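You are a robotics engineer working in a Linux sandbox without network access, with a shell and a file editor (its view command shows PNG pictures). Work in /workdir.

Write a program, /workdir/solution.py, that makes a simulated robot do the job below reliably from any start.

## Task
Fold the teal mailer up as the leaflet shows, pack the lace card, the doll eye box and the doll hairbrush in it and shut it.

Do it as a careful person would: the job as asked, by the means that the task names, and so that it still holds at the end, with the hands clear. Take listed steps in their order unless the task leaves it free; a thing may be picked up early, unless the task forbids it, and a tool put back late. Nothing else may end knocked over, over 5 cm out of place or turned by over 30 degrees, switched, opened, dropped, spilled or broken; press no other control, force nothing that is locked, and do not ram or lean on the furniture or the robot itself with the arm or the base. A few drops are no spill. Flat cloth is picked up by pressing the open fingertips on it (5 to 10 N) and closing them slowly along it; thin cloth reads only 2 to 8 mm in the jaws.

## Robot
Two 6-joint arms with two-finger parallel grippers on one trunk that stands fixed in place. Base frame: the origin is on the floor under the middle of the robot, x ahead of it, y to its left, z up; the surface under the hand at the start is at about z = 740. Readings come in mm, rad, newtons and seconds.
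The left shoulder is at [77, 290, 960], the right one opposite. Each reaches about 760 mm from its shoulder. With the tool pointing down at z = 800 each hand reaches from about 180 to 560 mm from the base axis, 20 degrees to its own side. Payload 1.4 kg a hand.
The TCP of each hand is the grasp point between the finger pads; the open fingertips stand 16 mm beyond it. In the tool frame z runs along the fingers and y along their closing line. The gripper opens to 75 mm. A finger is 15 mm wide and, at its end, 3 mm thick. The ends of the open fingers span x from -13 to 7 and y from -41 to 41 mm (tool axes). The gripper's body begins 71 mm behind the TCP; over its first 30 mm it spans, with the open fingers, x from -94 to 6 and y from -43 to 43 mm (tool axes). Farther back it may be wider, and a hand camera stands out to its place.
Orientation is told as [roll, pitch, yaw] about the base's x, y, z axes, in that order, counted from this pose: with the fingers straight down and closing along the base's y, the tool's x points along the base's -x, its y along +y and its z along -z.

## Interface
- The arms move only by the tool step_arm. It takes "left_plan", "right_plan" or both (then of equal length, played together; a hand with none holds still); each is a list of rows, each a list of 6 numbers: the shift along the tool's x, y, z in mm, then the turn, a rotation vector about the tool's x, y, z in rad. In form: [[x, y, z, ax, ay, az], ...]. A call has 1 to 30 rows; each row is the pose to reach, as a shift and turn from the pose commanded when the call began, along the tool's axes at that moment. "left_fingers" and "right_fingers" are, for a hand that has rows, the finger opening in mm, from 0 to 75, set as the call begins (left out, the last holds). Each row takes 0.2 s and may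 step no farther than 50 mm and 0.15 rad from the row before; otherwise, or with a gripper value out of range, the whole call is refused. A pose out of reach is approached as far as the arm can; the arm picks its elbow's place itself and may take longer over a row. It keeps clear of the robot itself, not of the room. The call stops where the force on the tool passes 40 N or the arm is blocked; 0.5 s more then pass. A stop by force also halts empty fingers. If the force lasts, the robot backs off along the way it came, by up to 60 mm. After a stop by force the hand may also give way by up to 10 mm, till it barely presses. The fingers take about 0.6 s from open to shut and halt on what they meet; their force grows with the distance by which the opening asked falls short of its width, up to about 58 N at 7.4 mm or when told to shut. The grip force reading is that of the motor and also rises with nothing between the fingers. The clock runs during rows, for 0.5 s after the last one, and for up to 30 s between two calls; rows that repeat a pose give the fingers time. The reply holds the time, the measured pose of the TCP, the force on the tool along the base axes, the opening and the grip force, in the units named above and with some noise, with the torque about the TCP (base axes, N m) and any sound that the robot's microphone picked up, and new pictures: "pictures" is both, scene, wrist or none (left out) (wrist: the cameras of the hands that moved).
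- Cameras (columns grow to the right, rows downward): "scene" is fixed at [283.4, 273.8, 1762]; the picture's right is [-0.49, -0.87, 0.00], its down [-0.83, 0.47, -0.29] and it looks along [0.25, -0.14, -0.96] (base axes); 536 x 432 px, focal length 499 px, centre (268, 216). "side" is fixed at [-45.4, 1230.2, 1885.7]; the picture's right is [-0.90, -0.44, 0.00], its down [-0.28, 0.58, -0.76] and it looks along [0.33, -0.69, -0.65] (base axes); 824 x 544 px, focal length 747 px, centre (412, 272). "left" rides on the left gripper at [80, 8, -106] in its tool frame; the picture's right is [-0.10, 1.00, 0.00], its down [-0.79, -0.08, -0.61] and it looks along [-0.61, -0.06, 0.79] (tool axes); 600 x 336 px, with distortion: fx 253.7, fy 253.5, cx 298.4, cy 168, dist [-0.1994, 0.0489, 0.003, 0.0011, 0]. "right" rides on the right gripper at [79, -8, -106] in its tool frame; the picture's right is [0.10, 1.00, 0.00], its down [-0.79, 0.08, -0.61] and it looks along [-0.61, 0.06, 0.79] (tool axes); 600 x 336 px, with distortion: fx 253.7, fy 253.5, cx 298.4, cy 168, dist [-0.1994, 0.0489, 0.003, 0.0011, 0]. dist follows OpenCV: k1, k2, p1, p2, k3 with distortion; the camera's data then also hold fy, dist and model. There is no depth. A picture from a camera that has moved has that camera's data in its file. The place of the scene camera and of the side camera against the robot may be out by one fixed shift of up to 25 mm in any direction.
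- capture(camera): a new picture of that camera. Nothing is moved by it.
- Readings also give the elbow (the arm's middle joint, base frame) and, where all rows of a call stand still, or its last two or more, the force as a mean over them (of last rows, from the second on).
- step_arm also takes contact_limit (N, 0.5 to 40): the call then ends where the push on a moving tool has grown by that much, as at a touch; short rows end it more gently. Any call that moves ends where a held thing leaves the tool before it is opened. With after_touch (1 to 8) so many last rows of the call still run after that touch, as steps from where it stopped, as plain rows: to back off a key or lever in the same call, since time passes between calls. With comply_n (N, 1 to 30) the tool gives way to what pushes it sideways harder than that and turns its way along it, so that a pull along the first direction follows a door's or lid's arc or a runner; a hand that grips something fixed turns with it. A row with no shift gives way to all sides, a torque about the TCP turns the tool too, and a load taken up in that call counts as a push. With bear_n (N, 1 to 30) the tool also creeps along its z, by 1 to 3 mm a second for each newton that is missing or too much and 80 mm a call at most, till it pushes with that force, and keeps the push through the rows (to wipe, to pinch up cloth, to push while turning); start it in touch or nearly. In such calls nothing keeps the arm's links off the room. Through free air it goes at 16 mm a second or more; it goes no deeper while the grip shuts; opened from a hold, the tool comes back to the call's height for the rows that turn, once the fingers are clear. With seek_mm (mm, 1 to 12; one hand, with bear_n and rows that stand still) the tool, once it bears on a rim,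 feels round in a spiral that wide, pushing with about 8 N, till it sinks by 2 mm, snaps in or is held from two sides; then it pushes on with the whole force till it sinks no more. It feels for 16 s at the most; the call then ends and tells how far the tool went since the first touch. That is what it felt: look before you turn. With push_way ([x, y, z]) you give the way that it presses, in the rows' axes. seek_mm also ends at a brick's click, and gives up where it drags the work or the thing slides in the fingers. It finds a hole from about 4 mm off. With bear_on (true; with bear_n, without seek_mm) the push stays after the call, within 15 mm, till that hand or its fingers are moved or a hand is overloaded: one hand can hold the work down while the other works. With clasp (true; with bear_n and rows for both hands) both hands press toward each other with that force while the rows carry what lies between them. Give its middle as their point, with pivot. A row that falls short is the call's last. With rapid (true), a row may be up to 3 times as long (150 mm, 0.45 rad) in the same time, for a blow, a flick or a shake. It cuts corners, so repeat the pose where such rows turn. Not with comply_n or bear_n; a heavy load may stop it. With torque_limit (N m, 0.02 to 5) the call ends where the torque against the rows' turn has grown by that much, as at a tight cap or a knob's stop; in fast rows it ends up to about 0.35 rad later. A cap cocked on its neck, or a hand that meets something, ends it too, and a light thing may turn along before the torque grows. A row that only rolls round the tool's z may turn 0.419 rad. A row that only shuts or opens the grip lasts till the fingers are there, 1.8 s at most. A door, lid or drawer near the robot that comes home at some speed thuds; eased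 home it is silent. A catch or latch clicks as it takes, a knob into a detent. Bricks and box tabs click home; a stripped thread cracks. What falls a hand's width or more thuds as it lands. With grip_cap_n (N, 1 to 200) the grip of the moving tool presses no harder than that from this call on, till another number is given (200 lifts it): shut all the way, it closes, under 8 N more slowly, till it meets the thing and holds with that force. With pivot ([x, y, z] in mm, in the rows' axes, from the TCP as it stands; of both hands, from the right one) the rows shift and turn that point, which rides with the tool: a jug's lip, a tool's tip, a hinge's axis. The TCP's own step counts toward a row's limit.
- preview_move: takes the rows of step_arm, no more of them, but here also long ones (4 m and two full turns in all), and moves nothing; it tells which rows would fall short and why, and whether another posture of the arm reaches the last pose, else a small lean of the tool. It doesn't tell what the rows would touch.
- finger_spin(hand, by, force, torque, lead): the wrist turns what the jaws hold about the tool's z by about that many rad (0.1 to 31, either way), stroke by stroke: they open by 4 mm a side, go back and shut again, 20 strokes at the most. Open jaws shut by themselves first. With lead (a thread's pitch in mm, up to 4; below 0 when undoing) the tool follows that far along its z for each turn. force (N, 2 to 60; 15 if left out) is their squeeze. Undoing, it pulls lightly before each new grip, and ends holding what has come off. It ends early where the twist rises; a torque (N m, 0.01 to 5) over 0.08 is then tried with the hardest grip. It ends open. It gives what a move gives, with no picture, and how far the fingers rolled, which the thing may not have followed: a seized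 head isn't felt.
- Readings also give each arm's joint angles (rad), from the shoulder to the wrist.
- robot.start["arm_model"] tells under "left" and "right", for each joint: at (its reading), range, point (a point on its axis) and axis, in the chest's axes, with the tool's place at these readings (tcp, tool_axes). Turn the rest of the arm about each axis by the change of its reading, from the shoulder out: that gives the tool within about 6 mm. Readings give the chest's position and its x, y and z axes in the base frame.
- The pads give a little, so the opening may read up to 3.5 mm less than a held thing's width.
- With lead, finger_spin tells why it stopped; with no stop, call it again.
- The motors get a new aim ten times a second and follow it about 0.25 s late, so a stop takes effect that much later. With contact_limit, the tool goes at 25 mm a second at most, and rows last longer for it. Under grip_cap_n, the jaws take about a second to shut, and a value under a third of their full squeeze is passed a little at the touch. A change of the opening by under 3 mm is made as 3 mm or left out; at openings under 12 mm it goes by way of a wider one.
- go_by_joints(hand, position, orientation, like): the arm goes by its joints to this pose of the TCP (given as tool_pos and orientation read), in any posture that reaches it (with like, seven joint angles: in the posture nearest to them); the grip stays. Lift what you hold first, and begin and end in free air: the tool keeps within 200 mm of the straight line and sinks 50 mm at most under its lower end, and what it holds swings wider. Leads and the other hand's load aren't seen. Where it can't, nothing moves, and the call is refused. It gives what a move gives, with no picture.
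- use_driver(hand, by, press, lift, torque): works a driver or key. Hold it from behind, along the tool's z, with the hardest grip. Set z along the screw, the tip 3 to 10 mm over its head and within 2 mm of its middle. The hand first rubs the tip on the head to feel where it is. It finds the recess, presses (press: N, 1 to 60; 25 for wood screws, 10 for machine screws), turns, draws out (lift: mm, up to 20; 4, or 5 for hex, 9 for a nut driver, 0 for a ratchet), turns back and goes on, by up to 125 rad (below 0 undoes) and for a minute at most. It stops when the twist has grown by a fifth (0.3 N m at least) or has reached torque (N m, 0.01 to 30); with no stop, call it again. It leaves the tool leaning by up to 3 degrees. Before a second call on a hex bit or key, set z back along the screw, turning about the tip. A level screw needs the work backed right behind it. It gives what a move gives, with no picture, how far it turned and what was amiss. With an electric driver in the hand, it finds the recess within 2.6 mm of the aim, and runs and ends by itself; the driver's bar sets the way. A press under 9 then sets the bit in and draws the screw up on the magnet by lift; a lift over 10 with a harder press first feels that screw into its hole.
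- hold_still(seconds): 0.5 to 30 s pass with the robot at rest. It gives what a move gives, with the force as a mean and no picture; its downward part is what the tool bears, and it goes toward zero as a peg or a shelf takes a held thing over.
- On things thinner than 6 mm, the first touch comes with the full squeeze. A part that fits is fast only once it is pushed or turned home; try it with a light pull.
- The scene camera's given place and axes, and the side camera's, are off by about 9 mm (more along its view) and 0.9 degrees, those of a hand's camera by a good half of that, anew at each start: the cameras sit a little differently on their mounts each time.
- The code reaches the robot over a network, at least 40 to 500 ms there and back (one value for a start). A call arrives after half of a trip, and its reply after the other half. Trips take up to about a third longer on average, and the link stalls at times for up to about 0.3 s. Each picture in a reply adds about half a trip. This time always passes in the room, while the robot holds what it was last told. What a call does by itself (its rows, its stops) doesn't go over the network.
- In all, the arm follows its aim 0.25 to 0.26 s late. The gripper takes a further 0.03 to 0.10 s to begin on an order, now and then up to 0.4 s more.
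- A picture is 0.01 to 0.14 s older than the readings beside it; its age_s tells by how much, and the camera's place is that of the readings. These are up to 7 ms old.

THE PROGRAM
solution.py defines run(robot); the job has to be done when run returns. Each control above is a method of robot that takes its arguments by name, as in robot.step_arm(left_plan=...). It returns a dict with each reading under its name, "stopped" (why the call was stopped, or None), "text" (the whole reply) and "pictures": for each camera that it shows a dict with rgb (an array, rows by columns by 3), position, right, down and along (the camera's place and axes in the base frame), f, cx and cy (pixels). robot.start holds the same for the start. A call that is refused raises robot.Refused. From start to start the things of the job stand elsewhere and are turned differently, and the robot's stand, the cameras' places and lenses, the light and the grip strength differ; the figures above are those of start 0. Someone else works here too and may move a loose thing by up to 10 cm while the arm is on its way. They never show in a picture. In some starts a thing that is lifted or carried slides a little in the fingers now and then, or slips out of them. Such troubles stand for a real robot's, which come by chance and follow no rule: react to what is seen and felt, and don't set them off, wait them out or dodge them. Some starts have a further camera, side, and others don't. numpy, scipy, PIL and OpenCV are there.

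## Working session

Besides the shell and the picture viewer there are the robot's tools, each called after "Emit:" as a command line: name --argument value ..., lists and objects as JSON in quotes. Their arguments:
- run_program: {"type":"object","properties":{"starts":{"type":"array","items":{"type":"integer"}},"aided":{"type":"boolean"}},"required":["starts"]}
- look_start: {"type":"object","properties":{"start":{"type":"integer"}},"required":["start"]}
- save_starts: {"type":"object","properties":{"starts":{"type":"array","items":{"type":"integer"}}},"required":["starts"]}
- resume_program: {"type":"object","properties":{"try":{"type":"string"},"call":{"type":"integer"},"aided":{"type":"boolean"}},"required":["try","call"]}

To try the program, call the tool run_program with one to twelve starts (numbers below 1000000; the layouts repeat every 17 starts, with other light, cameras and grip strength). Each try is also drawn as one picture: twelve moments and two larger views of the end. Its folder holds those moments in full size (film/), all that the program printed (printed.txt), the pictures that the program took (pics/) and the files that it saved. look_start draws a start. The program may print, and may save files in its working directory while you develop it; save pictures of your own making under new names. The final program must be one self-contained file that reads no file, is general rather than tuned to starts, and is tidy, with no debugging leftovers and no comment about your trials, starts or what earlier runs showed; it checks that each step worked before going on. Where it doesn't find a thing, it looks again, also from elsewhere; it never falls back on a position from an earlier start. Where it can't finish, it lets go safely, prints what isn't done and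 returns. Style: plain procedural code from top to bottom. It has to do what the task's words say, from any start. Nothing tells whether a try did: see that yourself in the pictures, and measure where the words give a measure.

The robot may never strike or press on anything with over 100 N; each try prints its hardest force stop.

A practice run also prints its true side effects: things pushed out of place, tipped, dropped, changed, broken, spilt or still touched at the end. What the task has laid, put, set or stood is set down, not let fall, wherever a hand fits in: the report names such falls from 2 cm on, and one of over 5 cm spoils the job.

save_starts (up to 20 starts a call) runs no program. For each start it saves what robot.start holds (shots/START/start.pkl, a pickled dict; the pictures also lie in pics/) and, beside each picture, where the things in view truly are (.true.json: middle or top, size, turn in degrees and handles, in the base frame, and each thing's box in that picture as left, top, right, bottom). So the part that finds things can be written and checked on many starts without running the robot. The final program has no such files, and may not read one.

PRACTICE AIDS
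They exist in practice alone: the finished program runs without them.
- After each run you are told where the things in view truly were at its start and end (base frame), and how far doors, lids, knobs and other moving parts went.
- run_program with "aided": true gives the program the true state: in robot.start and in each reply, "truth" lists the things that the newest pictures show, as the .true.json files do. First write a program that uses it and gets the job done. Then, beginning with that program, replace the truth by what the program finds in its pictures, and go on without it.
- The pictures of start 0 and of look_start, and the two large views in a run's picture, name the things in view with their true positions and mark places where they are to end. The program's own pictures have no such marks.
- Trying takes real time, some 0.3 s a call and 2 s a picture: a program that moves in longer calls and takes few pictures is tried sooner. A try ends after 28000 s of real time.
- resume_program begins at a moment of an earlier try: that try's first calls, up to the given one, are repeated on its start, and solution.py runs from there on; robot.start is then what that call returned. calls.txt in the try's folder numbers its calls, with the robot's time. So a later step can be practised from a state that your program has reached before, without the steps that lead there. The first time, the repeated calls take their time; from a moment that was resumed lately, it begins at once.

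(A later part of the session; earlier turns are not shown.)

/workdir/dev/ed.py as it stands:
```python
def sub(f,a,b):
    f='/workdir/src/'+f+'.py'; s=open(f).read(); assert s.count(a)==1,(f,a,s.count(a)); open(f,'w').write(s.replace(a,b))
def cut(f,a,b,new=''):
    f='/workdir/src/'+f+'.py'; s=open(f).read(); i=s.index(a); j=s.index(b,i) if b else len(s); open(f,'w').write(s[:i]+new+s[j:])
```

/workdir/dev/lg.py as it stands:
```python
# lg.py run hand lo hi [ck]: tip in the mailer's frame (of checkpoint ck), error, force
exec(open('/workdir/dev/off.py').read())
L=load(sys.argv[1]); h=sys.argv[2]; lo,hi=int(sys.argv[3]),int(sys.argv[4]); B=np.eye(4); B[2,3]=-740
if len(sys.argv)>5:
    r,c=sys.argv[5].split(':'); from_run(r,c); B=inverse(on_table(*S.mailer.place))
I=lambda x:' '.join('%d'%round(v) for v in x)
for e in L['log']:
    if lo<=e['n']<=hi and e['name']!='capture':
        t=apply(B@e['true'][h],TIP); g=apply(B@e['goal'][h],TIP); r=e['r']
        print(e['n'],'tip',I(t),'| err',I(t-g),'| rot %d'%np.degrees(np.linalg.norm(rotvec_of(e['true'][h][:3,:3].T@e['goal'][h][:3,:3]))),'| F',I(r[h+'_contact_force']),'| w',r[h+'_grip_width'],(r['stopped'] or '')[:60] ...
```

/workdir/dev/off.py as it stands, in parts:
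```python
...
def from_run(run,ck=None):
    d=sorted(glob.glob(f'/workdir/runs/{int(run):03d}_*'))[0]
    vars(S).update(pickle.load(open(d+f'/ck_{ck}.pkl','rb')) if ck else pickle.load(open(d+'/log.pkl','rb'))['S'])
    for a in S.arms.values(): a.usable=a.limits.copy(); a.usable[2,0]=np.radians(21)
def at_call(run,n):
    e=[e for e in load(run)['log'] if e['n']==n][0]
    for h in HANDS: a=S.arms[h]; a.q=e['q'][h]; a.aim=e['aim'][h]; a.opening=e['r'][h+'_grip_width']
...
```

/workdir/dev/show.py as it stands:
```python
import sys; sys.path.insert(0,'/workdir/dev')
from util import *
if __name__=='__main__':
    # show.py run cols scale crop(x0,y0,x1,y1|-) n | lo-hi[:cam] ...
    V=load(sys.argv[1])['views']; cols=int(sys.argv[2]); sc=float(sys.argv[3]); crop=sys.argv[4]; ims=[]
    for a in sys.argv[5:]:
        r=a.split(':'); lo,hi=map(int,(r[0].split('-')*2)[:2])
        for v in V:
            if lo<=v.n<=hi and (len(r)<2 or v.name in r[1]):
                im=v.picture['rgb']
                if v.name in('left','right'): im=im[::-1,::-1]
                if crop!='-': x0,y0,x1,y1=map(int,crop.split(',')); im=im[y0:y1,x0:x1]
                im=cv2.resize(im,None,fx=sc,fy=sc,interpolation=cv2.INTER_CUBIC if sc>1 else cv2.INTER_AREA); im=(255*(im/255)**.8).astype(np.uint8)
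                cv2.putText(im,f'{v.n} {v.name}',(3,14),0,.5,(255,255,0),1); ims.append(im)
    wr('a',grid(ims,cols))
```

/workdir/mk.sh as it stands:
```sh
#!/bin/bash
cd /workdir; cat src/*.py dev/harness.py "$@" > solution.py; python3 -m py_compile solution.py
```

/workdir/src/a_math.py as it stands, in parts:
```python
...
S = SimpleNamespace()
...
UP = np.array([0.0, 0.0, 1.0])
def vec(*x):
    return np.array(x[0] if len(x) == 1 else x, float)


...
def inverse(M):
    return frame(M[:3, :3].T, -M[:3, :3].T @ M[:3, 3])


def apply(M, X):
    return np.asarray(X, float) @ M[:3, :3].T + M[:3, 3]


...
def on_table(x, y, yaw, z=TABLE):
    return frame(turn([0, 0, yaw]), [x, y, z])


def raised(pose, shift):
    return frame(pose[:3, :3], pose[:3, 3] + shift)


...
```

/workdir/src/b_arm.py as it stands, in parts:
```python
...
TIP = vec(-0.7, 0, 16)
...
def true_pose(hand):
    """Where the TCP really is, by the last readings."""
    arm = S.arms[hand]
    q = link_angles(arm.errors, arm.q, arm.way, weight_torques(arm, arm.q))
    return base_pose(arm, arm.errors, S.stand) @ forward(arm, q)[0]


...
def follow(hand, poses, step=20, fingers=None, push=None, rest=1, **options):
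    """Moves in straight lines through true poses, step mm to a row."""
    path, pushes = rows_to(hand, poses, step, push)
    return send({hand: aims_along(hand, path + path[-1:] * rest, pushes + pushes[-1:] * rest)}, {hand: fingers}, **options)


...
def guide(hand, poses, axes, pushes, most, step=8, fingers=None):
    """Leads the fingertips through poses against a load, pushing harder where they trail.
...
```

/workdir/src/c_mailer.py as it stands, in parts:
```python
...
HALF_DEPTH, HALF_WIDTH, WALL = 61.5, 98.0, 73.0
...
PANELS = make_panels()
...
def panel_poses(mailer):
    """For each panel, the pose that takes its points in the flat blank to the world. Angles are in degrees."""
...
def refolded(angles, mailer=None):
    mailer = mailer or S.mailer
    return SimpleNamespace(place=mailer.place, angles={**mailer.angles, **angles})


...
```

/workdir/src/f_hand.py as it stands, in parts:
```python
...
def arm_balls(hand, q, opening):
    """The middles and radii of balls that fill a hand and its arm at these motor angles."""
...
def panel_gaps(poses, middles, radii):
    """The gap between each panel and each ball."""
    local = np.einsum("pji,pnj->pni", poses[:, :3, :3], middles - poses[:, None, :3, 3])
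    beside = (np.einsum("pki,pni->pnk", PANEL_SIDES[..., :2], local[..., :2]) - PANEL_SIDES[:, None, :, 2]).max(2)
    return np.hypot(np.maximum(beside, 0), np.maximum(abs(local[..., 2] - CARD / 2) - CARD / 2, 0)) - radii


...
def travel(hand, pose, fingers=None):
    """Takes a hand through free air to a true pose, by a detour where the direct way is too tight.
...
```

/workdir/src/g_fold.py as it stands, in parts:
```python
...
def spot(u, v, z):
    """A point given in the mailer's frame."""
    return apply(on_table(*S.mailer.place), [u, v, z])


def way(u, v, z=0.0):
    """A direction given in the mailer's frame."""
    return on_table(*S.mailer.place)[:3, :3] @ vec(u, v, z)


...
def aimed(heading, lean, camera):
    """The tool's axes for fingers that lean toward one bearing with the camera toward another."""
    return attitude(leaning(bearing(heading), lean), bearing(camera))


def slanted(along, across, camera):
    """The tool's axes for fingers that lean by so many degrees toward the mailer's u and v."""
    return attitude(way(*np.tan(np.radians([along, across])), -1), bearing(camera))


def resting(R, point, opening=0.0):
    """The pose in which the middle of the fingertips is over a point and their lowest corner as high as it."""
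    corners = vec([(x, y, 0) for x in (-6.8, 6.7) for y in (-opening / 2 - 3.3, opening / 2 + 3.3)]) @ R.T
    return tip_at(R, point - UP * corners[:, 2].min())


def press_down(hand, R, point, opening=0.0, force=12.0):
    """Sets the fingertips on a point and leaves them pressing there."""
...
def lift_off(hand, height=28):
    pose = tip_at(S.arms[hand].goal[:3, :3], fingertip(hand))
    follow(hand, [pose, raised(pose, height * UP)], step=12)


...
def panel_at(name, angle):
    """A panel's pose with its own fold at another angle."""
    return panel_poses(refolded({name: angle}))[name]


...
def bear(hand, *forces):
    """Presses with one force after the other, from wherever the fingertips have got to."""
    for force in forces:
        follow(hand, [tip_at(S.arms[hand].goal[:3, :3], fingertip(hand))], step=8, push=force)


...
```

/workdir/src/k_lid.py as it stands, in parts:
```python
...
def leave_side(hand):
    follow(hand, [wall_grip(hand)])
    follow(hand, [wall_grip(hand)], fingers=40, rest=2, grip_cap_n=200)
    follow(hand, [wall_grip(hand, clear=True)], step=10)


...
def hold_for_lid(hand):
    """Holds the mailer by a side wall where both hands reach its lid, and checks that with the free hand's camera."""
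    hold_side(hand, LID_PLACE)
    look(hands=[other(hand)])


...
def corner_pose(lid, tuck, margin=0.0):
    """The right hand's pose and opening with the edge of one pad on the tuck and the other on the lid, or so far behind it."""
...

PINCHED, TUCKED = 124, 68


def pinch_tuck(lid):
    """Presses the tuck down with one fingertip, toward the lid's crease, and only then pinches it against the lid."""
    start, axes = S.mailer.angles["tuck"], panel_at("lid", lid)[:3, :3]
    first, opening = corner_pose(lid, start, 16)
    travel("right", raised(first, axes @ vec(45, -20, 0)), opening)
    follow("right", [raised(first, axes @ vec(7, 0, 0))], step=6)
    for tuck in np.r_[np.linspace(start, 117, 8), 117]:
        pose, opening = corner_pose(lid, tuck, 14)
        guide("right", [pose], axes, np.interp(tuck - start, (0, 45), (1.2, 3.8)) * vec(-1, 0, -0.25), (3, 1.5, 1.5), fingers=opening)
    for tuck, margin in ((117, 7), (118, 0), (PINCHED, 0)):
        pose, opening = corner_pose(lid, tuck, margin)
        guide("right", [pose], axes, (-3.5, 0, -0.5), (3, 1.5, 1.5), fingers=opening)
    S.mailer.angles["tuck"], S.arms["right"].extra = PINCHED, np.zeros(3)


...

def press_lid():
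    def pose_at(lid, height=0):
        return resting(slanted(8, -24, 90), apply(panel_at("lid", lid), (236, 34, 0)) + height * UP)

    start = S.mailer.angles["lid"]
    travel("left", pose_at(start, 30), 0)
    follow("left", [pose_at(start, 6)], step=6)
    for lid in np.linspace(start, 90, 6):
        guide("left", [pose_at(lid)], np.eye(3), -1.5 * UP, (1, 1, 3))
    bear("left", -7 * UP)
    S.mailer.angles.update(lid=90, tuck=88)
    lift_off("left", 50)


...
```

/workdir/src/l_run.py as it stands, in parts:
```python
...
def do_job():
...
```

View /workdir/tmp/a.png

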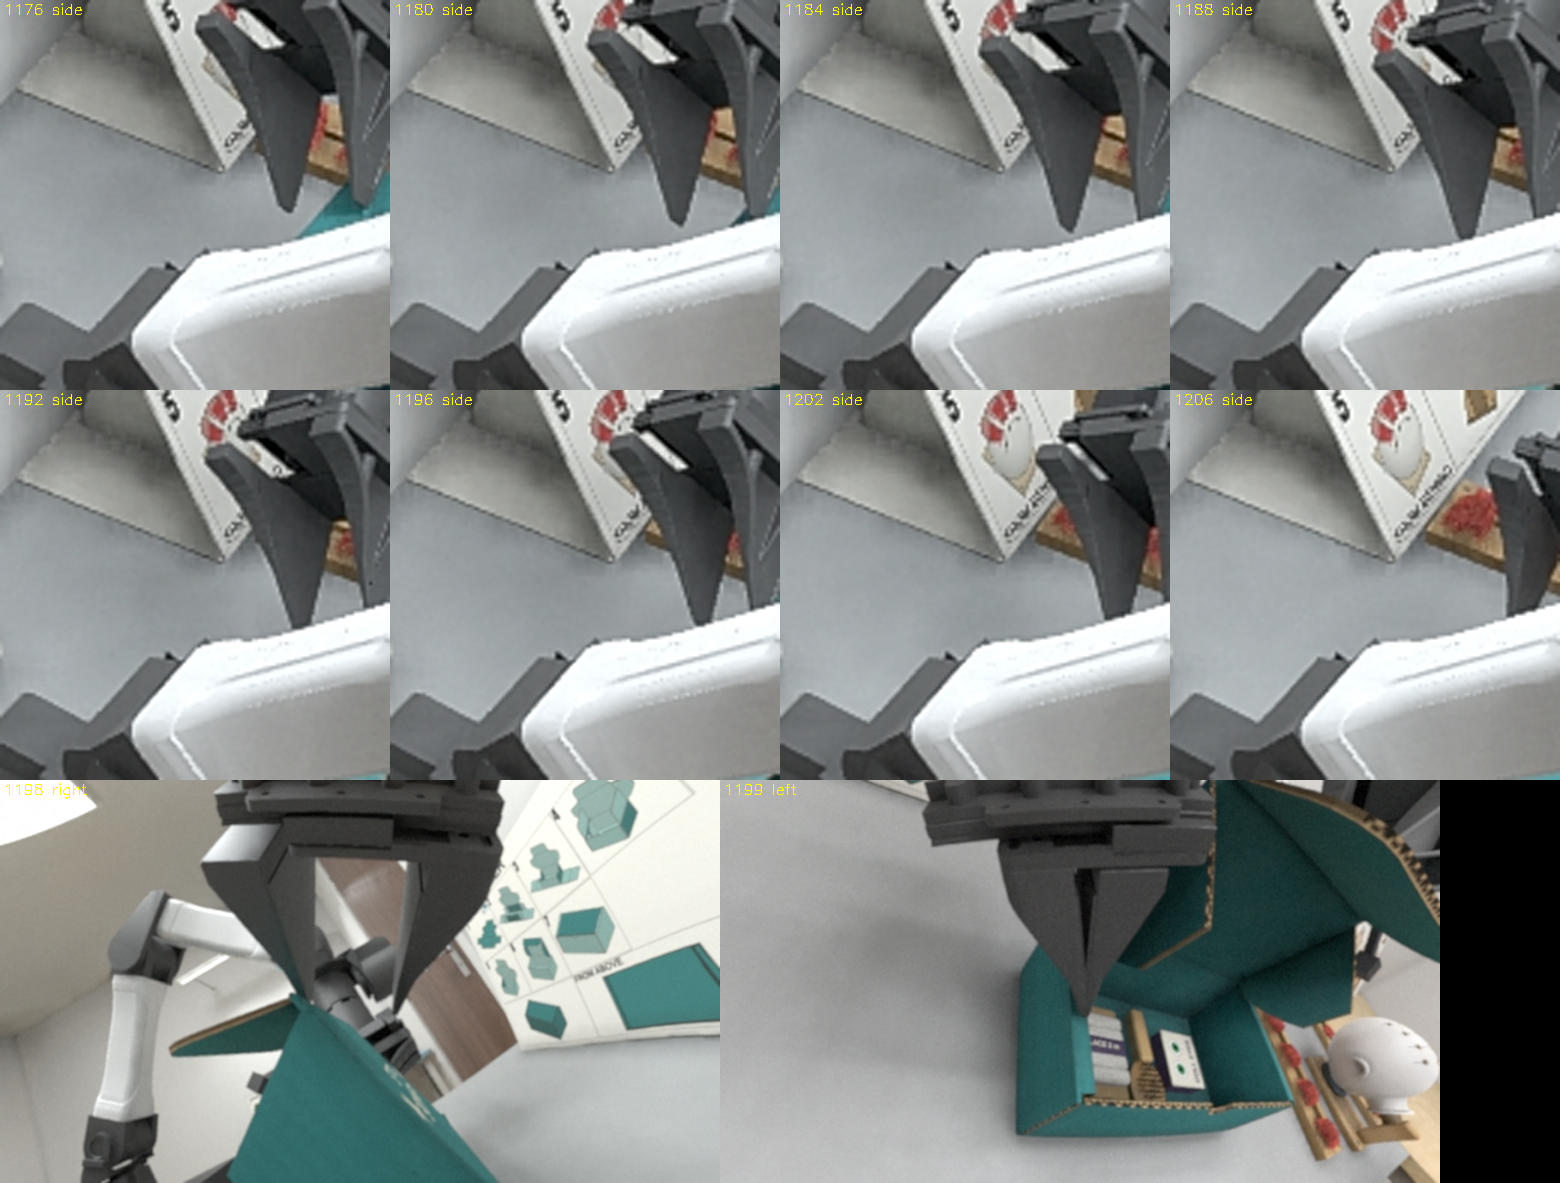

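```bash
cd /workdir && cat > tmp/l2.py <<'E'
exec(open('/workdir/dev/off.py').read())
from_run(74,1164); at_call(75,1204)
m,r=arm_balls('left',S.arms['left'].q,9)
B=inverse(on_table(*S.mailer.place))
print('tip',apply(B@true_pose('left'),TIP))
for lid in (0,2,5,8,12):
    out=[]
    for t in (55,75,90,102,115,125):
        g=panel_gaps(vec(list(panel_poses(refolded({'lid':lid,'tuck':t})).values())),m,r); d=dict(zip(PANELS,g))
        out.append('T%d:%.0f'%(t,d['tuck'].min()))
    i=d['left wing'].argmin()
    print(lid,'wing %.0f'%d['left wing'].min(),apply(B,m[i]),r[i],*out)
E
python3 tmp/l2.py; python3 dev/lg.py 75 left 1168 1217 74:1164; python3 dev/show.py 75 3 4 390,165,510,285 1191:side 1203:side 1212:side && cp tmp/a.png tmp/b.png && python3 dev/show.py 75 1 2 - 1181:right && python3 -c "
import cv2,numpy as np
a,b=cv2.imread('tmp/b.png'),cv2.imread('tmp/a.png'); w=max(a.shape[1],b.shape[1])
cv2.imwrite('tmp/a.png',np.vstack([np.pad(x,((0,0),(0,w-x.shape[1]),(0,0))) for x in (a,b)]))"
```

```text
tip [-18.5  93.5  55.5]
0 wing 7 [-16.7  80.6 166.5] 10.0 T55:46 T75:25 T90:15 T102:14 T115:14 T125:20
2 wing 3 [-16.7  80.6 166.5] 10.0 T55:41 T75:20 T90:11 T102:11 T115:11 T125:18
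5 wing 1 [-16.7  80.6 166.5] 10.0 T55:34 T75:12 T90:4 T102:5 T115:7 T125:15
8 wing 3 [-16.7  80.6 166.5] 10.0 T55:26 T75:5 T90:-2 T102:-1 T115:4 T125:13
12 wing 1 [-27.8  80.5 155.5] 10.0 T55:17 T75:-5 T90:-7 T102:-6 T115:3 T125:12
1168 tip -21 93 52 | err -2 -1 -3 | rot 0 | F 1 -1 -2 | w 40.0  
1169 tip -16 93 58 | err 3 -2 3 | rot 0 | F -1 0 -2 | w 40.0  
1170 tip -22 96 51 | err -3 2 -4 | rot 0 | F 0 -1 2 | w 40.0  
1171 tip -22 97 52 | err -3 3 -3 | rot 0 | F 0 0 0 | w 40.0  
1172 tip -17 94 57 | err 2 0 2 | rot 0 | F -1 1 0 | w 8.7  
1173 tip -17 94 57 | err 2 0 2 | rot 0 | F 2 -1 0 | w 8.7  
1174 tip -18 93 57 | err 2 -1 2 | rot 0 | F -3 2 6 | w 8.7  
1175 tip -18 94 56 | err 2 -1 1 | rot 0 | F -3 0 4 | w 8.7  
1176 tip -18 92 57 | err 1 -2 2 | rot 0 | F -3 1 5 | w 8.7  
1177 tip -18 93 57 | err 2 -1 2 | rot 0 | F -1 -3 3 | w 8.7  
1178 tip -19 93 56 | err 1 -1 1 | rot 0 | F 0 -1 9 | w 8.7  
1179 tip -19 93 56 | err 1 -1 1 | rot 0 | F 1 -1 10 | w 8.7  
1180 tip -19 93 56 | err 1 -1 1 | rot 0 | F 1 -1 9 | w 8.7  
1183 tip -19 93 56 | err 1 -1 1 | rot 0 | F 1 -1 10 | w 8.7  
1184 tip -19 93 56 | err 1 -1 1 | rot 0 | F 1 -1 9 | w 8.7  
1185 tip -19 93 56 | err 1 -1 1 | rot 0 | F 0 0 9 | w 8.7  
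1186 tip -19 93 56 | err 1 -1 1 | rot 0 | F 0 -1 9 | w 8.7  
1187 tip -19 93 56 | err 1 -1 1 | rot 0 | F 0 0 9 | w 8.7  
1188 tip -19 93 56 | err 1 -1 1 | rot 0 | F 1 -1 9 | w 8.7  
1189 tip -19 93 56 | err 1 -1 1 | rot 0 | F 1 -1 10 | w 8.7  
1192 tip -19 93 56 | err 1 -1 1 | rot 0 | F 0 -1 8 | w 8.7  
1195 tip -19 93 56 | err 1 -1 1 | rot 0 | F 0 -1 8 | w 8.7  
1198 tip -19 93 56 | err 1 -1 1 | rot 0 | F 0 -1 9 | w 8.7  
1201 tip -18 93 56 | err 1 -1 1 | rot 0 | F 1 -1 9 | w 8.7  
1204 tip -18 93 56 | err 1 -1 1 | rot 0 | F 0 -1 8 | w 8.7  
1207 tip -18 93 56 | err 1 -1 1 | rot 0 | F 0 -1 8 | w 8.7  
1210 tip -18 93 56 | err 1 -1 1 | rot 0 | F 1 -1 8 | w 8.7  
1213 tip -16 94 57 | err 3 -1 2 | rot 0 | F -3 0 -1 | w 8.7  
1214 tip -23 96 53 | err -3 1 -2 | rot 0 | F 2 -2 -1 | w 39.8  
1215 tip -18 95 166 | err 2 0 1 | rot 0 | F 0 2 -2 | w 39.8  
1216 tip -40 143 188 | err 17 -12 -42 | rot 49 | F -4 0 -1 | w 39.8  
1217 tip -58 155 229 | err 0 0 -1 | rot 0 | F -2 0 -2 | w 0.0  
```

View /workdir/tmp/a.png

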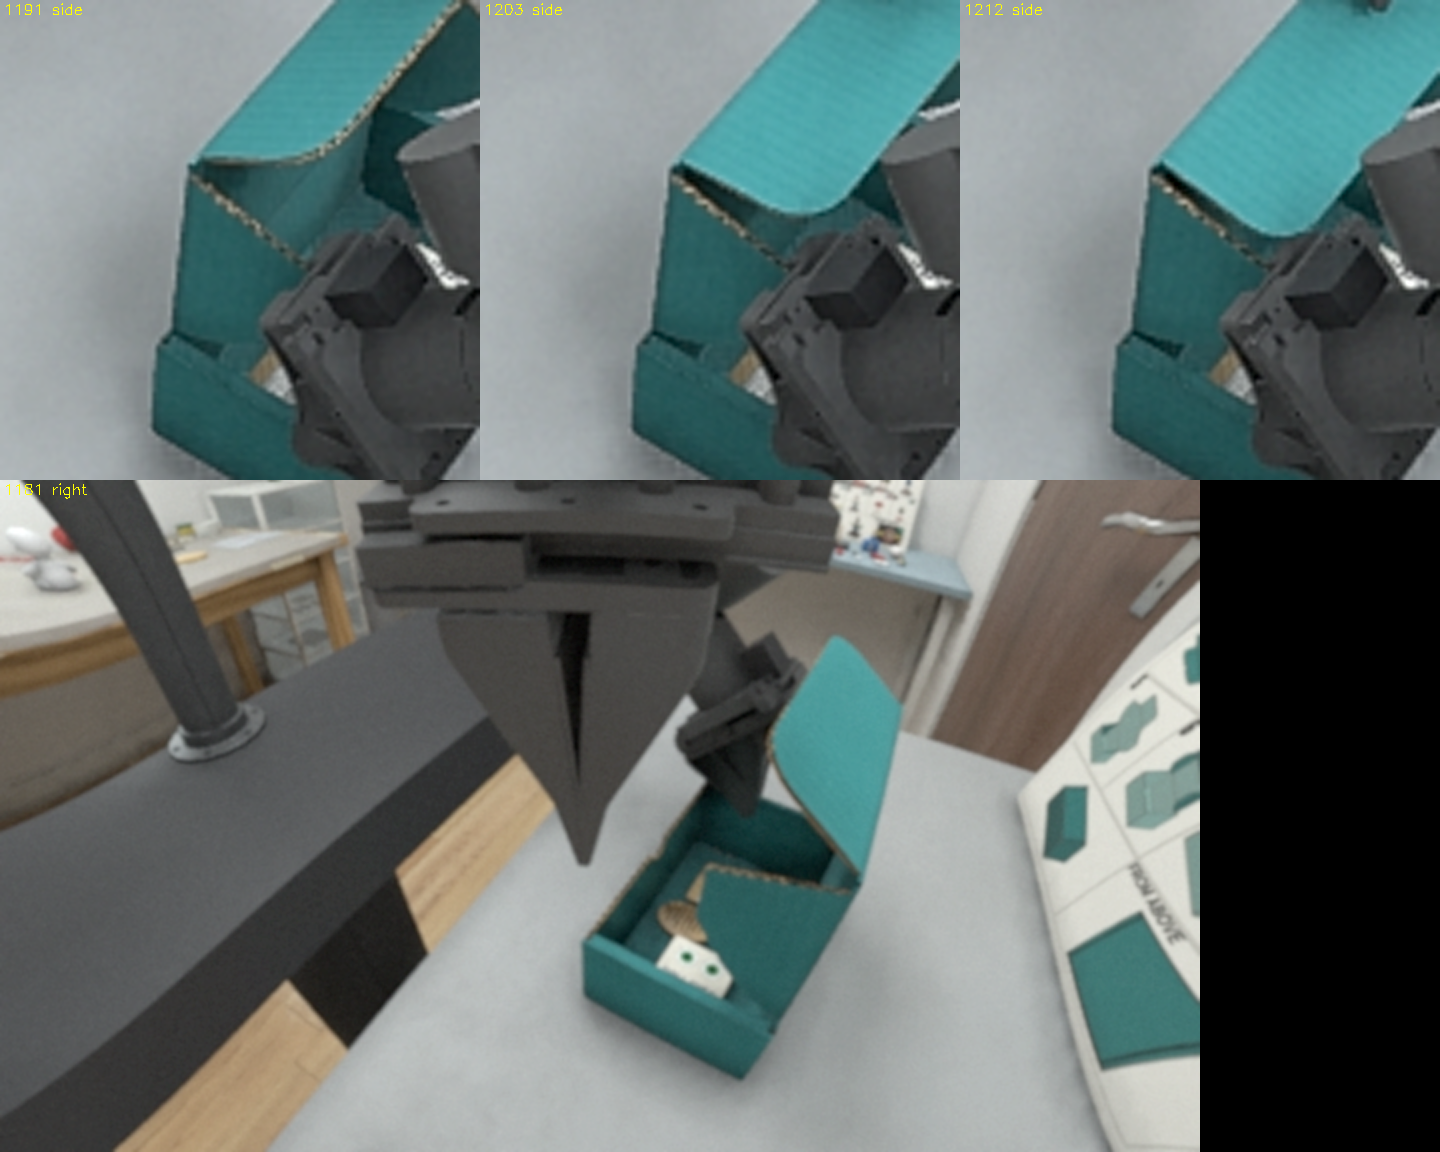

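```bash
cd /workdir && python3 - <<'E'
import sys; sys.path.insert(0,'dev')
from ed import *
cut('k_lid','def pinch_tuck','def press_lid','''def pinch_tuck(lid=2):
    """Presses the tuck down with one fingertip and only then pinches it against the lid, whose wing leans on the other hand."""
    start = S.mailer.angles["tuck"]
    first, opening = corner_pose(lid, start, 14)
    travel("right", raised(first, way(0, -20, 45)), opening)
    follow("right", [raised(first, 7 * UP)], step=6)
    steps = [(tuck, 14) for tuck in np.linspace(start, 118, 8)] + [(118, 14), (118, 7), (119, 0), (PINCHED, 0)]
    for tuck, margin in steps:
        pose, opening = corner_pose(lid, tuck, margin)
        push = np.interp(tuck - start, (0, 45), (1.5, 3.8))
        guide("right", [pose], panel_at("tuck", min(tuck, 104))[:3, :3], (0, 0, push), (1.5, 1.5, 3), fingers=opening)
    S.mailer.angles["tuck"], S.arms["right"].extra = PINCHED, np.zeros(3)


def tuck_in():
    """Swings the pinched lid down till the tuck is behind the front wall, while the other hand bears on a side wall's top."""
    hold_for_lid("left")
    pinch_tuck()
    leave_side("left")
    press_down("left", aimed(-90, 30, 180), spot(-15, 93.5, WALL + 4))
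    for lid in np.linspace(0, TUCKED, 11)[1:]:
        guide("right", [corner_pose(lid, PINCHED)[0]], panel_at("lid", lid)[:3, :3], (-3.5, 0, 0.8), (0.5, 1.5, 1.5))
    for tuck in (114, 104, 94, 84):
        pose, opening = corner_pose(TUCKED, tuck)
        follow("right", [pose], step=4, fingers=opening, push=-UP, rest=0)
    follow("right", [raised(pose, 6 * UP), raised(pose, 12 * UP - 60 * pose[:3, 2])], step=10, fingers=opening + 14)
    S.mailer.angles.update(lid=TUCKED, tuck=103)
    lift_off("left")


''')
E
cat > dev/x.py <<'E'
RESUME=(77,1167)
_pt=pinch_tuck
def pinch_tuck():
    WATCH.update(every=2,cams=('right','scene','side'),only=('lid','tuck')); _pt(); STOP[0]=lambda:S.mailer.angles['lid']<58
def main(): do_job()
E
./mk.sh dev/x.py
```

```text
(no output)
```

Emit:
resume_program --try "077_start14" --call 1167 --aided true

```text
start 14: the program ran to its end; ended at 2019 s after 93 calls; force stops 0; side effects: none; picture: runs/078_start14/film.png
truly, at the start (base frame, mm): teal mailer middle [334.0, 241.0, 741.0], turned -64.0 degrees; lace card middle [502.0, -90.0, 748.0], turned -128.0 degrees; teal mailer inside top [338.0, 243.0, 743.0], turned -64.0 degrees; doll eye box middle [297.0, -42.0, 748.0], turned 153.0 degrees; doll hairbrush middle [609.0, 21.0, 748.0], turned -164.0 degrees; pinned hair strip middle [285.0, -496.0, 756.0], turned 0.0 degrees; pinned hair strip middle [341.0, -496.0, 756.0], turned 0.0 degrees; teal mailer front wall middle [247.0, 198.0, 741.0], turned to 0.0 degrees (shut 90.0, open 0.0); pinned hair strip middle [397.0, -496.0, 756.0], turned 0.0 degrees; teal mailer back wall middle [422.0, 285.0, 741.0], turned to -0.0 degrees (shut 90.0, open 0.0); teal mailer right outer wall middle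 [394.0, 120.0, 741.0], turned to -0.0 degrees (shut 90.0, open 0.0); teal mailer right front ear middle [302.0, 89.0, 741.0], turned to -0.0 degrees (shut 90.0, open 0.0); teal mailer left outer wall middle [275.0, 363.0, 741.0], turned to 0.0 degrees (shut 90.0, open 0.0); teal mailer left front ear middle [193.0, 309.0, 741.0], turned to -0.0 degrees (shut 90.0, open 0.0); pinned hair strip middle [453.0, -496.0, 756.0], turned 0.0 degrees; teal mailer right back ear middle [475.0, 174.0, 741.0], turned to 0.0 degrees (shut 90.0, open 0.0)
truly, at the end (base frame, mm): teal mailer middle [395.0, 89.0, 741.0], turned -97.0 degrees; lace card middle [401.0, 128.0, 751.0], turned 173.0 degrees; doll eye box middle [389.0, 45.0, 751.0], turned -8.0 degrees; doll hairbrush middle [391.0, 86.0, 751.0], turned 173.0 degrees; teal mailer right lid wing middle [390.0, 4.0, 851.0], turned to 93.5 degrees (shut 90.0, open 0.0); teal mailer left lid wing middle [411.0, 174.0, 851.0], turned to 93.2 degrees (shut 90.0, open 0.0); teal mailer tuck flap middle [361.0, 93.0, 903.0], turned to 79.8 degrees (shut 90.0, open 0.0); teal mailer right wall top middle [384.0, -5.0, 815.0], turned to 85.6 degrees (shut 90.0, open 0.0); teal mailer left wall top middle [407.0, 184.0, 815.0], turned to 75.4 degrees (shut 90.0, open 0.0); teal mailer lid middle [423.0, 86.0, 865.0], turned to 31.3 degrees (shut 90.0, open 0.0); teal mailer right outer wall middle [383.0, -9.0, 778.0], turned to 89.6 degrees (shut 90.0, open 0.0); teal mailer right inner wall middle [384.0, -1.0, 779.0], turned to 93.8 degrees (shut 90.0, open 0.0); teal mailer left outer wall middle [407.0, 187.0, 778.0], turned to 89.8 degrees (shut 90.0, open 0.0); teal mailer left inner wall middle [406.0, 180.0, 780.0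], turned to 103.9 degrees (shut 90.0, open 0.0); teal mailer front wall middle [334.0, 97.0, 778.0], turned to 89.8 degrees (shut 90.0, open 0.0); pinned hair strip middle [397.0, -208.0, 756.0], turned -180.0 degrees
truly, parts that move: teal mailer front wall turns from 90 (shut) to 0 (open) degrees: 0 at the start, 0 to 89.8 on the way, 89.8 at the end; teal mailer back wall turns from 90 (shut) to 0 (open) degrees: -0 at the start, -0 to 91 on the way, 91 at the end; teal mailer right outer wall turns from 90 (shut) to 0 (open) degrees: -0 at the start, -0 to 89.6 on the way, 89.6 at the end; teal mailer right front ear turns from 90 (shut) to 0 (open) degrees: -0 at the start, -0 to 89.6 on the way, 89.6 at the end; teal mailer left outer wall turns from 90 (shut) to 0 (open) degrees: 0 at the start, 0 to 90.3 on the way, 89.8 at the end; teal mailer left front ear turns from 90 (shut) to 0 (open) degrees: -0 at the start, -0 to 90 on the way, 89.6 at the end; teal mailer right back ear turns from 90 (shut) to 0 (open) degrees: 0 at the start, 0 to 89.6 on the way, 89.6 at the end; teal mailer right lid wing turns from 90 (shut) to 0 (open) degrees: 93.9 at the start, 93.5 to 93.9 on the way, 93.5 at the end
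hold_for_ t1938 (397 87 -6) off 2 -7 -1 s94 front=91/90 back=90/89 tuck=61/61 LFear=86/90 LBear=85/90 Lwing=95/93 Louter=92/90 Ltop=97/77 Linner=89/103 RFear=86 RBear=85 Rwing=92/94 Router=90 Rtop=92 Rinner=90 ck -
  r push -1 0 -1|tip 52 -37 200|lag 1 -3 1|w52 [1187] 398 90 741 y-5 t0 tuck=66
  r push -1 -1 -2|tip 50 -41 191|lag 1 1 -0|w59 [1192] 398 90 741 y-5 t0 tuck=79
  r push 0 -0 -3|tip 50 -41 181|lag 1 1 -1|w59 [1197] 398 90 741 y-5 t0 tuck=94
  r push 1 -0 -3|tip 52 -41 171|lag 0 1 -1|w59 [1202] 398 90 741 y-5 t0 tuck=108
  r push 1 0 -4|tip 52 -41 168|lag 1 1 -1|w55 [1207] 399 90 741 y-5 t0 lid=2 tuck=117
  r push 1 1 -4|tip 50 -41 168|lag -2 1 2|w40 [1212] 399 90 741 y-5 t0 tuck=123
  r push -0 0 -4|tip 41 -40 166|lag -0 -0 -0|w38 [1225] 398 91 741 y-5 t0 lid=4 tuck=127
  r push 0 -0 -4|tip 25 -40 160|lag -5 1 -2|w38 [1230] 398 91 741 y-5 t0 lid=13 tuck=129
  r push 0 0 -4|tip 9 -40 151|lag -8 1 -5|w38 [1235] 398 91 741 y-5 t0 lid=23 tuck=130
  r push 1 1 -4|tip -7 -40 134|lag -7 1 -4|w38 [1240] 398 91 741 y-5 t0 lid=38 tuck=132
  r push 2 1 -4|tip -19 -40 113|lag -6 1 -3|w38 [1245] 398 91 741 y-5 t0 lid=54 tuck=133
fold t2016 (393 85 -8) off 2 -8 -1 s96 lid=31/31 tuck=80/80 Ltop=97/75 Linner=89/104 Rtop=92/86 pinch_~4 tuck_i~10 ck 1260
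real 82 cpu 4 sim 2019.3
```

```bash
cd /workdir && python3 dev/lg.py 78 right 1221 1256 77:1167; ls runs/078_start14/film; python3 dev/show.py 78 3 0.85 - 1208-1245:right
```

```text
1221 tip 52 -38 168 | err 2 0 0 | rot 0 | F 2 0 2 | w 37.7  
1222 tip 43 -37 166 | err 0 0 0 | rot 0 | F 5 1 3 | w 38.0  
1226 tip 33 -37 163 | err 1 0 1 | rot 0 | F 6 1 3 | w 37.7  
1227 tip 27 -38 160 | err 5 0 2 | rot 1 | F 3 -1 4 | w 37.7  
1231 tip 20 -38 156 | err 8 0 4 | rot 1 | F 4 1 3 | w 37.7  
1232 tip 11 -38 151 | err 8 0 5 | rot 1 | F 6 1 2 | w 38.0  
1236 tip 3 -38 145 | err 8 0 7 | rot 1 | F 3 1 3 | w 38.0  
1237 tip -5 -38 134 | err 7 0 4 | rot 1 | F 3 0 4 | w 38.0  
1241 tip -12 -38 124 | err 6 0 4 | rot 1 | F 1 0 6 | w 38.0  
1242 tip -17 -38 113 | err 6 0 3 | rot 1 | F 0 -2 6 | w 38.0  
1246 tip -21 -38 103 | err 6 0 3 | rot 1 | F -1 -1 6 | w 38.0  
1247 tip -23 -37 107 | err 8 1 7 | rot 1 | F 2 2 -1 | w 42.3  
1248 tip -25 -37 110 | err 12 1 9 | rot 2 | F 4 2 -2 | w 42.6  
1249 tip -31 -38 110 | err 12 0 7 | rot 2 | F 4 2 -1 | w 43.7  
1250 tip -37 -39 112 | err 11 -1 7 | rot 2 | F 3 1 -1 | w 43.5  
1251 tip -61 -89 145 | err 3 2 3 | rot 0 | F 1 3 -2 | w 58.4  
1252 tip -61 -89 145 | err 3 2 3 | rot 0 | F 2 3 -2 | w 58.4  
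1253 tip -61 -89 144 | err 3 2 3 | rot 0 | F 1 2 -2 | w 58.4  
1254 tip 47 -38 415 | err 68 123 185 | rot 51 | F -4 -2 -7 | w 58.4  
1255 tip -20 -160 231 | err 1 1 1 | rot 0 | F 0 1 1 | w 0.0  
1256 tip -20 -160 231 | err 1 1 1 | rot 0 | F 0 0 2 | w 0.0  
00_1836s.png
01_1934s.png
02_1948s.png
03_1951s.png
04_1953s.png
05_1958s.png
06_1961s.png
07_1983s.png
08_1986s.png
09_1988s.png
10_2017s.png
11_2019s.png
```

View /workdir/tmp/a.png

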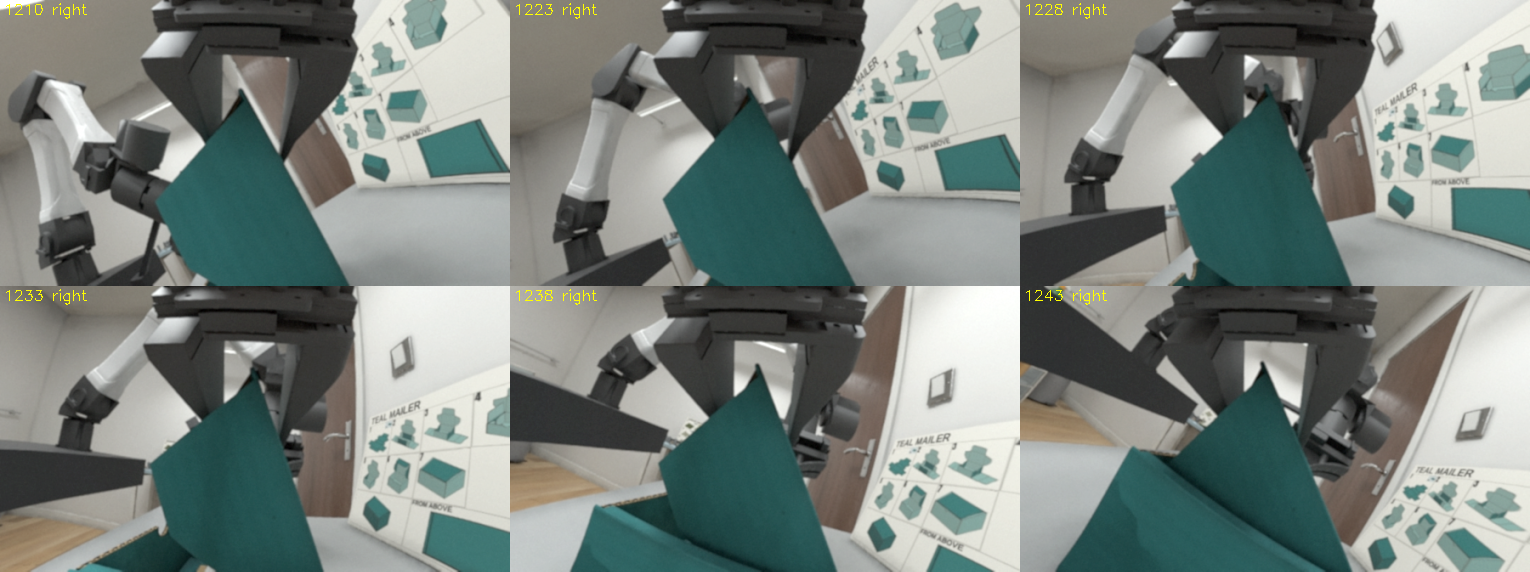

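```bash
cd /workdir && sed -n '1242,1252p' runs/078_start14/calls.txt | cut -c1-100; python3 - <<'E'
import cv2,numpy as np,glob
fs=sorted(glob.glob('/workdir/runs/078_start14/film/*'))[7:11]
ims=[cv2.imread(f) for f in fs]; print(ims[0].shape)
cv2.imwrite('/workdir/tmp/a.png',np.vstack([np.hstack(ims[:2]),np.hstack(ims[2:])]))
E
```

```text
1242 1990.5 s step_arm
1243 1990.5 s capture
1244 1990.7 s capture
1245 1990.8 s capture
1246 1991.8 s step_arm
1247 1992.8 s step_arm
1248 1993.8 s step_arm
1249 1995.3 s step_arm
1250 1996.3 s step_arm
1251 1998.7 s step_arm
1252 2001.3 s step_arm
(400, 640, 3)
```

View /workdir/tmp/a.png

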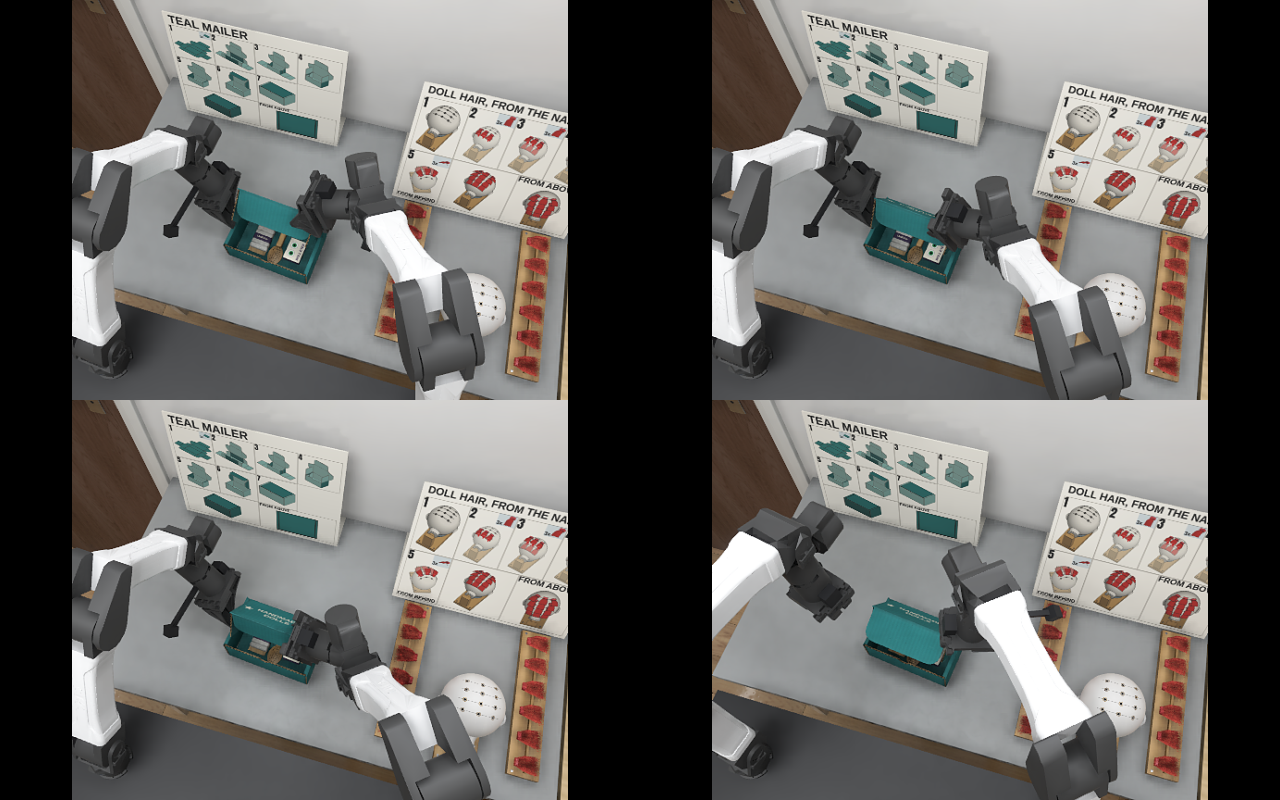

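```bash
cd /workdir && python3 - <<'E'
import sys; sys.path.insert(0,'dev')
from ed import *
cut('k_lid','PINCHED, TUCKED =',None,'''PINCHED, TUCKED = 117, 68


def pinch_tuck():
    """Presses the tuck down with one fingertip and only then pinches it against the lid, whose wing leans on the other hand."""
    start = S.mailer.angles["tuck"]
    first, opening = corner_pose(2, start, 14)
    travel("right", raised(first, way(0, -20, 45)), opening)
    follow("right", [raised(first, 7 * UP)], step=6)
    for tuck, margin in [(tuck, 14) for tuck in np.linspace(start, PINCHED - 2, 9)] + [(PINCHED, 7), (PINCHED, 0)]:
        pose, opening = corner_pose(2, tuck, margin)
        push = np.interp(tuck - start, (0, 45), (1.5, 3.8))
        guide("right", [pose], panel_at("tuck", min(tuck, 104))[:3, :3], (0, 0, push), (1.5, 1.5, 3), fingers=opening)
    S.mailer.angles["tuck"], S.arms["right"].extra = PINCHED, np.zeros(3)


def tuck_in():
    """Swings the pinched lid down till the tuck is behind the front wall, while the other hand bears on a side wall's top.

    One finger is left holding the lid down.
    """
    hold_for_lid("left")
    pinch_tuck()
    leave_side("left")
    press_down("left", aimed(-90, 30, 180), spot(-15, 93.5, WALL + 4))
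    for lid in np.r_[np.linspace(0, TUCKED, 10)[1:], TUCKED]:
        push = (-3.2, 0, np.interp(lid, (0, 20), (0.8, 2.2)))
        guide("right", [corner_pose(lid, PINCHED)[0]], panel_at("lid", lid)[:3, :3], push, (0.5, 1.5, 2.5))
    for tuck, inward in ((109, 2), (101, 0.7), (92, 0)):
        pose, opening = corner_pose(TUCKED, tuck)
        guide("right", [pose], panel_at("lid", TUCKED)[:3, :3], (-inward, 0, 2), (0.5, 1.5, 2.5), fingers=opening)
    S.mailer.angles.update(lid=TUCKED, tuck=103)
    lift_off("left")


def lid_press(lid, height=0):
    return resting(slanted(8, -24, 90), apply(panel_at("lid", lid), (236, 34, 0)) + height * UP)


def shut_lid():
    """Tucks the lid in, unless it is so already, and presses it home."""
    tucked = S.mailer.angles["lid"] > 58 and S.mailer.angles["tuck"] > 82
    if not tucked:
        tuck_in()
    start = S.mailer.angles["lid"]
    travel("left", lid_press(start, 30), 0)
    follow("left", [lid_press(start, 6), lid_press(start)], step=5, push=[0 * UP, -2 * UP])
    if not tucked:
        pose = S.arms["right"].goal
        follow("right", [raised(pose, 8 * UP), raised(pose, 14 * UP - 60 * pose[:3, 2])], step=10, fingers=S.arms["right"].opening + 14)
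    for lid in np.linspace(start, 90, 5)[1:]:
        guide("left", [lid_press(lid)], np.eye(3), -2 * UP, (1, 1, 3))
    bear("left", -7 * UP)
    S.mailer.angles.update(lid=90, tuck=88)
    lift_off("left", 50)


''')
E
./mk.sh dev/x.py
```

```text
(no output)
```

Emit:
resume_program --try "077_start14" --call 1167 --aided true

```text
start 14: the program ran to its end; ended at 2034 s after 112 calls; force stops 0; side effects: none; picture: runs/079_start14/film.png
truly, at the start (base frame, mm): teal mailer middle [334.0, 241.0, 741.0], turned -64.0 degrees; lace card middle [502.0, -90.0, 748.0], turned -128.0 degrees; teal mailer inside top [338.0, 243.0, 743.0], turned -64.0 degrees; doll eye box middle [297.0, -42.0, 748.0], turned 153.0 degrees; doll hairbrush middle [609.0, 21.0, 748.0], turned -164.0 degrees; pinned hair strip middle [285.0, -496.0, 756.0], turned 0.0 degrees; pinned hair strip middle [341.0, -496.0, 756.0], turned 0.0 degrees; teal mailer front wall middle [247.0, 198.0, 741.0], turned to 0.0 degrees (shut 90.0, open 0.0); pinned hair strip middle [397.0, -496.0, 756.0], turned 0.0 degrees; teal mailer back wall middle [422.0, 285.0, 741.0], turned to -0.0 degrees (shut 90.0, open 0.0); teal mailer right outer wall middle [394.0, 120.0, 741.0], turned to -0.0 degrees (shut 90.0, open 0.0); teal mailer right front ear middle [302.0, 89.0, 741.0], turned to -0.0 degrees (shut 90.0, open 0.0); teal mailer left outer wall middle [275.0, 363.0, 741.0], turned to 0.0 degrees (shut 90.0, open 0.0); teal mailer left front ear middle [193.0, 309.0, 741.0], turned to -0.0 degrees (shut 90.0, open 0.0); pinned hair strip middle [453.0, -496.0, 756.0], turned 0.0 degrees; teal mailer right back ear middle [475.0, 174.0, 741.0], turned to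 0.0 degrees (shut 90.0, open 0.0)
truly, at the end (base frame, mm): teal mailer middle [354.0, 94.0, 741.0], turned -114.0 degrees; lace card middle [371.0, 129.0, 751.0], turned 155.0 degrees; doll hairbrush middle [350.0, 91.0, 751.0], turned 156.0 degrees; teal mailer left lid wing middle [385.0, 176.0, 826.0], turned to 89.2 degrees (shut 90.0, open 0.0); teal mailer tuck flap middle [290.0, 122.0, 875.0], turned to 48.5 degrees (shut 90.0, open 0.0); teal mailer right lid wing middle [315.0, 18.0, 826.0], turned to 93.4 degrees (shut 90.0, open 0.0); teal mailer left wall top middle [392.0, 181.0, 815.0], turned to 75.7 degrees (shut 90.0, open 0.0); teal mailer right wall top middle [315.0, 7.0, 815.0], turned to 85.6 degrees (shut 90.0, open 0.0); teal mailer lid middle [364.0, 89.0, 849.0], turned to 54.1 degrees (shut 90.0, open 0.0); teal mailer left inner wall middle [391.0, 177.0, 780.0], turned to 103.6 degrees (shut 90.0, open 0.0); teal mailer left outer wall middle [394.0, 184.0, 778.0], turned to 89.8 degrees (shut 90.0, open 0.0); teal mailer right outer wall middle [314.0, 4.0, 778.0], turned to 89.6 degrees (shut 90.0, open 0.0); teal mailer back wall middle [409.0, 69.0, 778.0], turned to 91.0 degrees (shut 90.0, open 0.0); teal mailer front wall middle [298.0, 119.0, 778.0], turned to 90.3 degrees (shut 90.0, open 0.0); pinned hair strip middle [341.0, -208.0, 756.0], turned -180.0 degrees; pinned hair strip middle [397.0, -208.0, 756.0], turned -180.0 degrees
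truly, parts that move: teal mailer front wall turns from 90 (shut) to 0 (open) degrees: 0 at the start, 0 to 90.3 on the way, 90.3 at the end; teal mailer back wall turns from 90 (shut) to 0 (open) degrees: -0 at the start, -0 to 91.1 on the way, 91 at the end; teal mailer right outer wall turns from 90 (shut) to 0 (open) degrees: -0 at the start, -0 to 89.6 on the way, 89.6 at the end; teal mailer right front ear turns from 90 (shut) to 0 (open) degrees: -0 at the start, -0 to 89.6 on the way, 89.6 at the end; teal mailer left outer wall turns from 90 (shut) to 0 (open) degrees: 0 at the start, 0 to 90.3 on the way, 89.8 at the end; teal mailer left front ear turns from 90 (shut) to 0 (open) degrees: -0 at the start, -0 to 90 on the way, 89.6 at the end; teal mailer right back ear turns from 90 (shut) to 0 (open) degrees: 0 at the start, 0 to 0 on the way, 0 at the end; teal mailer right lid wing turns from 90 (shut) to 0 (open) degrees: 93.7 at the start, 93.4 to 93.7 on the way, 93.4 at the end
hold_for_ t1942 (393 88 -6) off 2 -7 -1 s95 front=91/90 back=89/89 tuck=61/61 LFear=86/90 LBear=85/90 Lwing=92/89 Louter=93/90 Ltop=97/77 Linner=89/103 RFear=86 RBear=85 Rwing=93/94 Router=90 Rtop=92/86 Rinner=90 ck -
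  r push -1 0 -1|tip 51 -39 200|lag 3 -1 1|w52 [1190] 395 91 741 y-6 t0 lid=3 tuck=61
  r push -0 -0 -2|tip 53 -40 192|lag -1 0 0|w55 [1195] 395 91 741 y-6 t0 lid=6 tuck=63
  r push -0 -0 -3|tip 52 -41 186|lag -0 1 -3|w59 [1200] 395 91 741 y-6 t0 lid=7 tuck=74
  r push 1 0 -4|tip 52 -41 180|lag -0 1 -5|w59 [1205] 395 91 741 y-6 t0 lid=7 tuck=86
  r push 1 1 -5|tip 54 -40 178|lag -1 0 -10|w56 [1210] 395 91 741 y-6 t0 lid=5 tuck=94
  r push 1 1 -7|tip 50 -40 182|lag -2 1 -11|w41 [1215] 395 91 741 y-6 t0 lid=5 tuck=97
  sure 1221 120 259
  r push -1 0 -3|tip 30 -47 154|lag -3 7 11|w41 [1228] 369 92 743 y-19 t1 lid=12 tuck=48
  r push -1 1 -4|tip 11 -42 151|lag -7 3 1|w41 [1233] 362 93 741 y-22 t0 lid=21 tuck=48
  r push -0 1 -4|tip -12 -37 139|lag -3 -3 -5|w41 [1238] 362 93 741 y-22 t0 lid=42 tuck=48
  r push 1 0 -4|tip -27 -39 109|lag -1 -1 3|w41 [1243] 362 93 741 y-22 t0 lid=72
  r push 1 -1 -4|tip -31 -41 97|lag -1 1 3|w41 [1248] 362 93 741 y-22 t0 lid=86
  r push -1 -1 -2|tip -37 -43 101|lag -3 4 1|w44 [1253] 362 93 741 y-22 t0 lid=84
  l push 0 0 -2|tip -40 36 102|lag 5 -3 7|w0 [1263] 355 93 741 y-24 t0 lid=72 tuck=48
  l push 0 -0 -0|tip -41 36 88|lag 2 -2 2|w0 [1268] 355 93 741 y-24 t0 lid=82 tuck=48
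fold t2030 (351 90 -25) off 1 -8 -1 s77,96 lid=54/54 tuck=49/48 Ltop=98/76 Linner=89/104 Rtop=92/86 pinch_~12 tuck_i~20 shut_l~9 ck 1279
real 106 cpu 6 sim 2033.8
```

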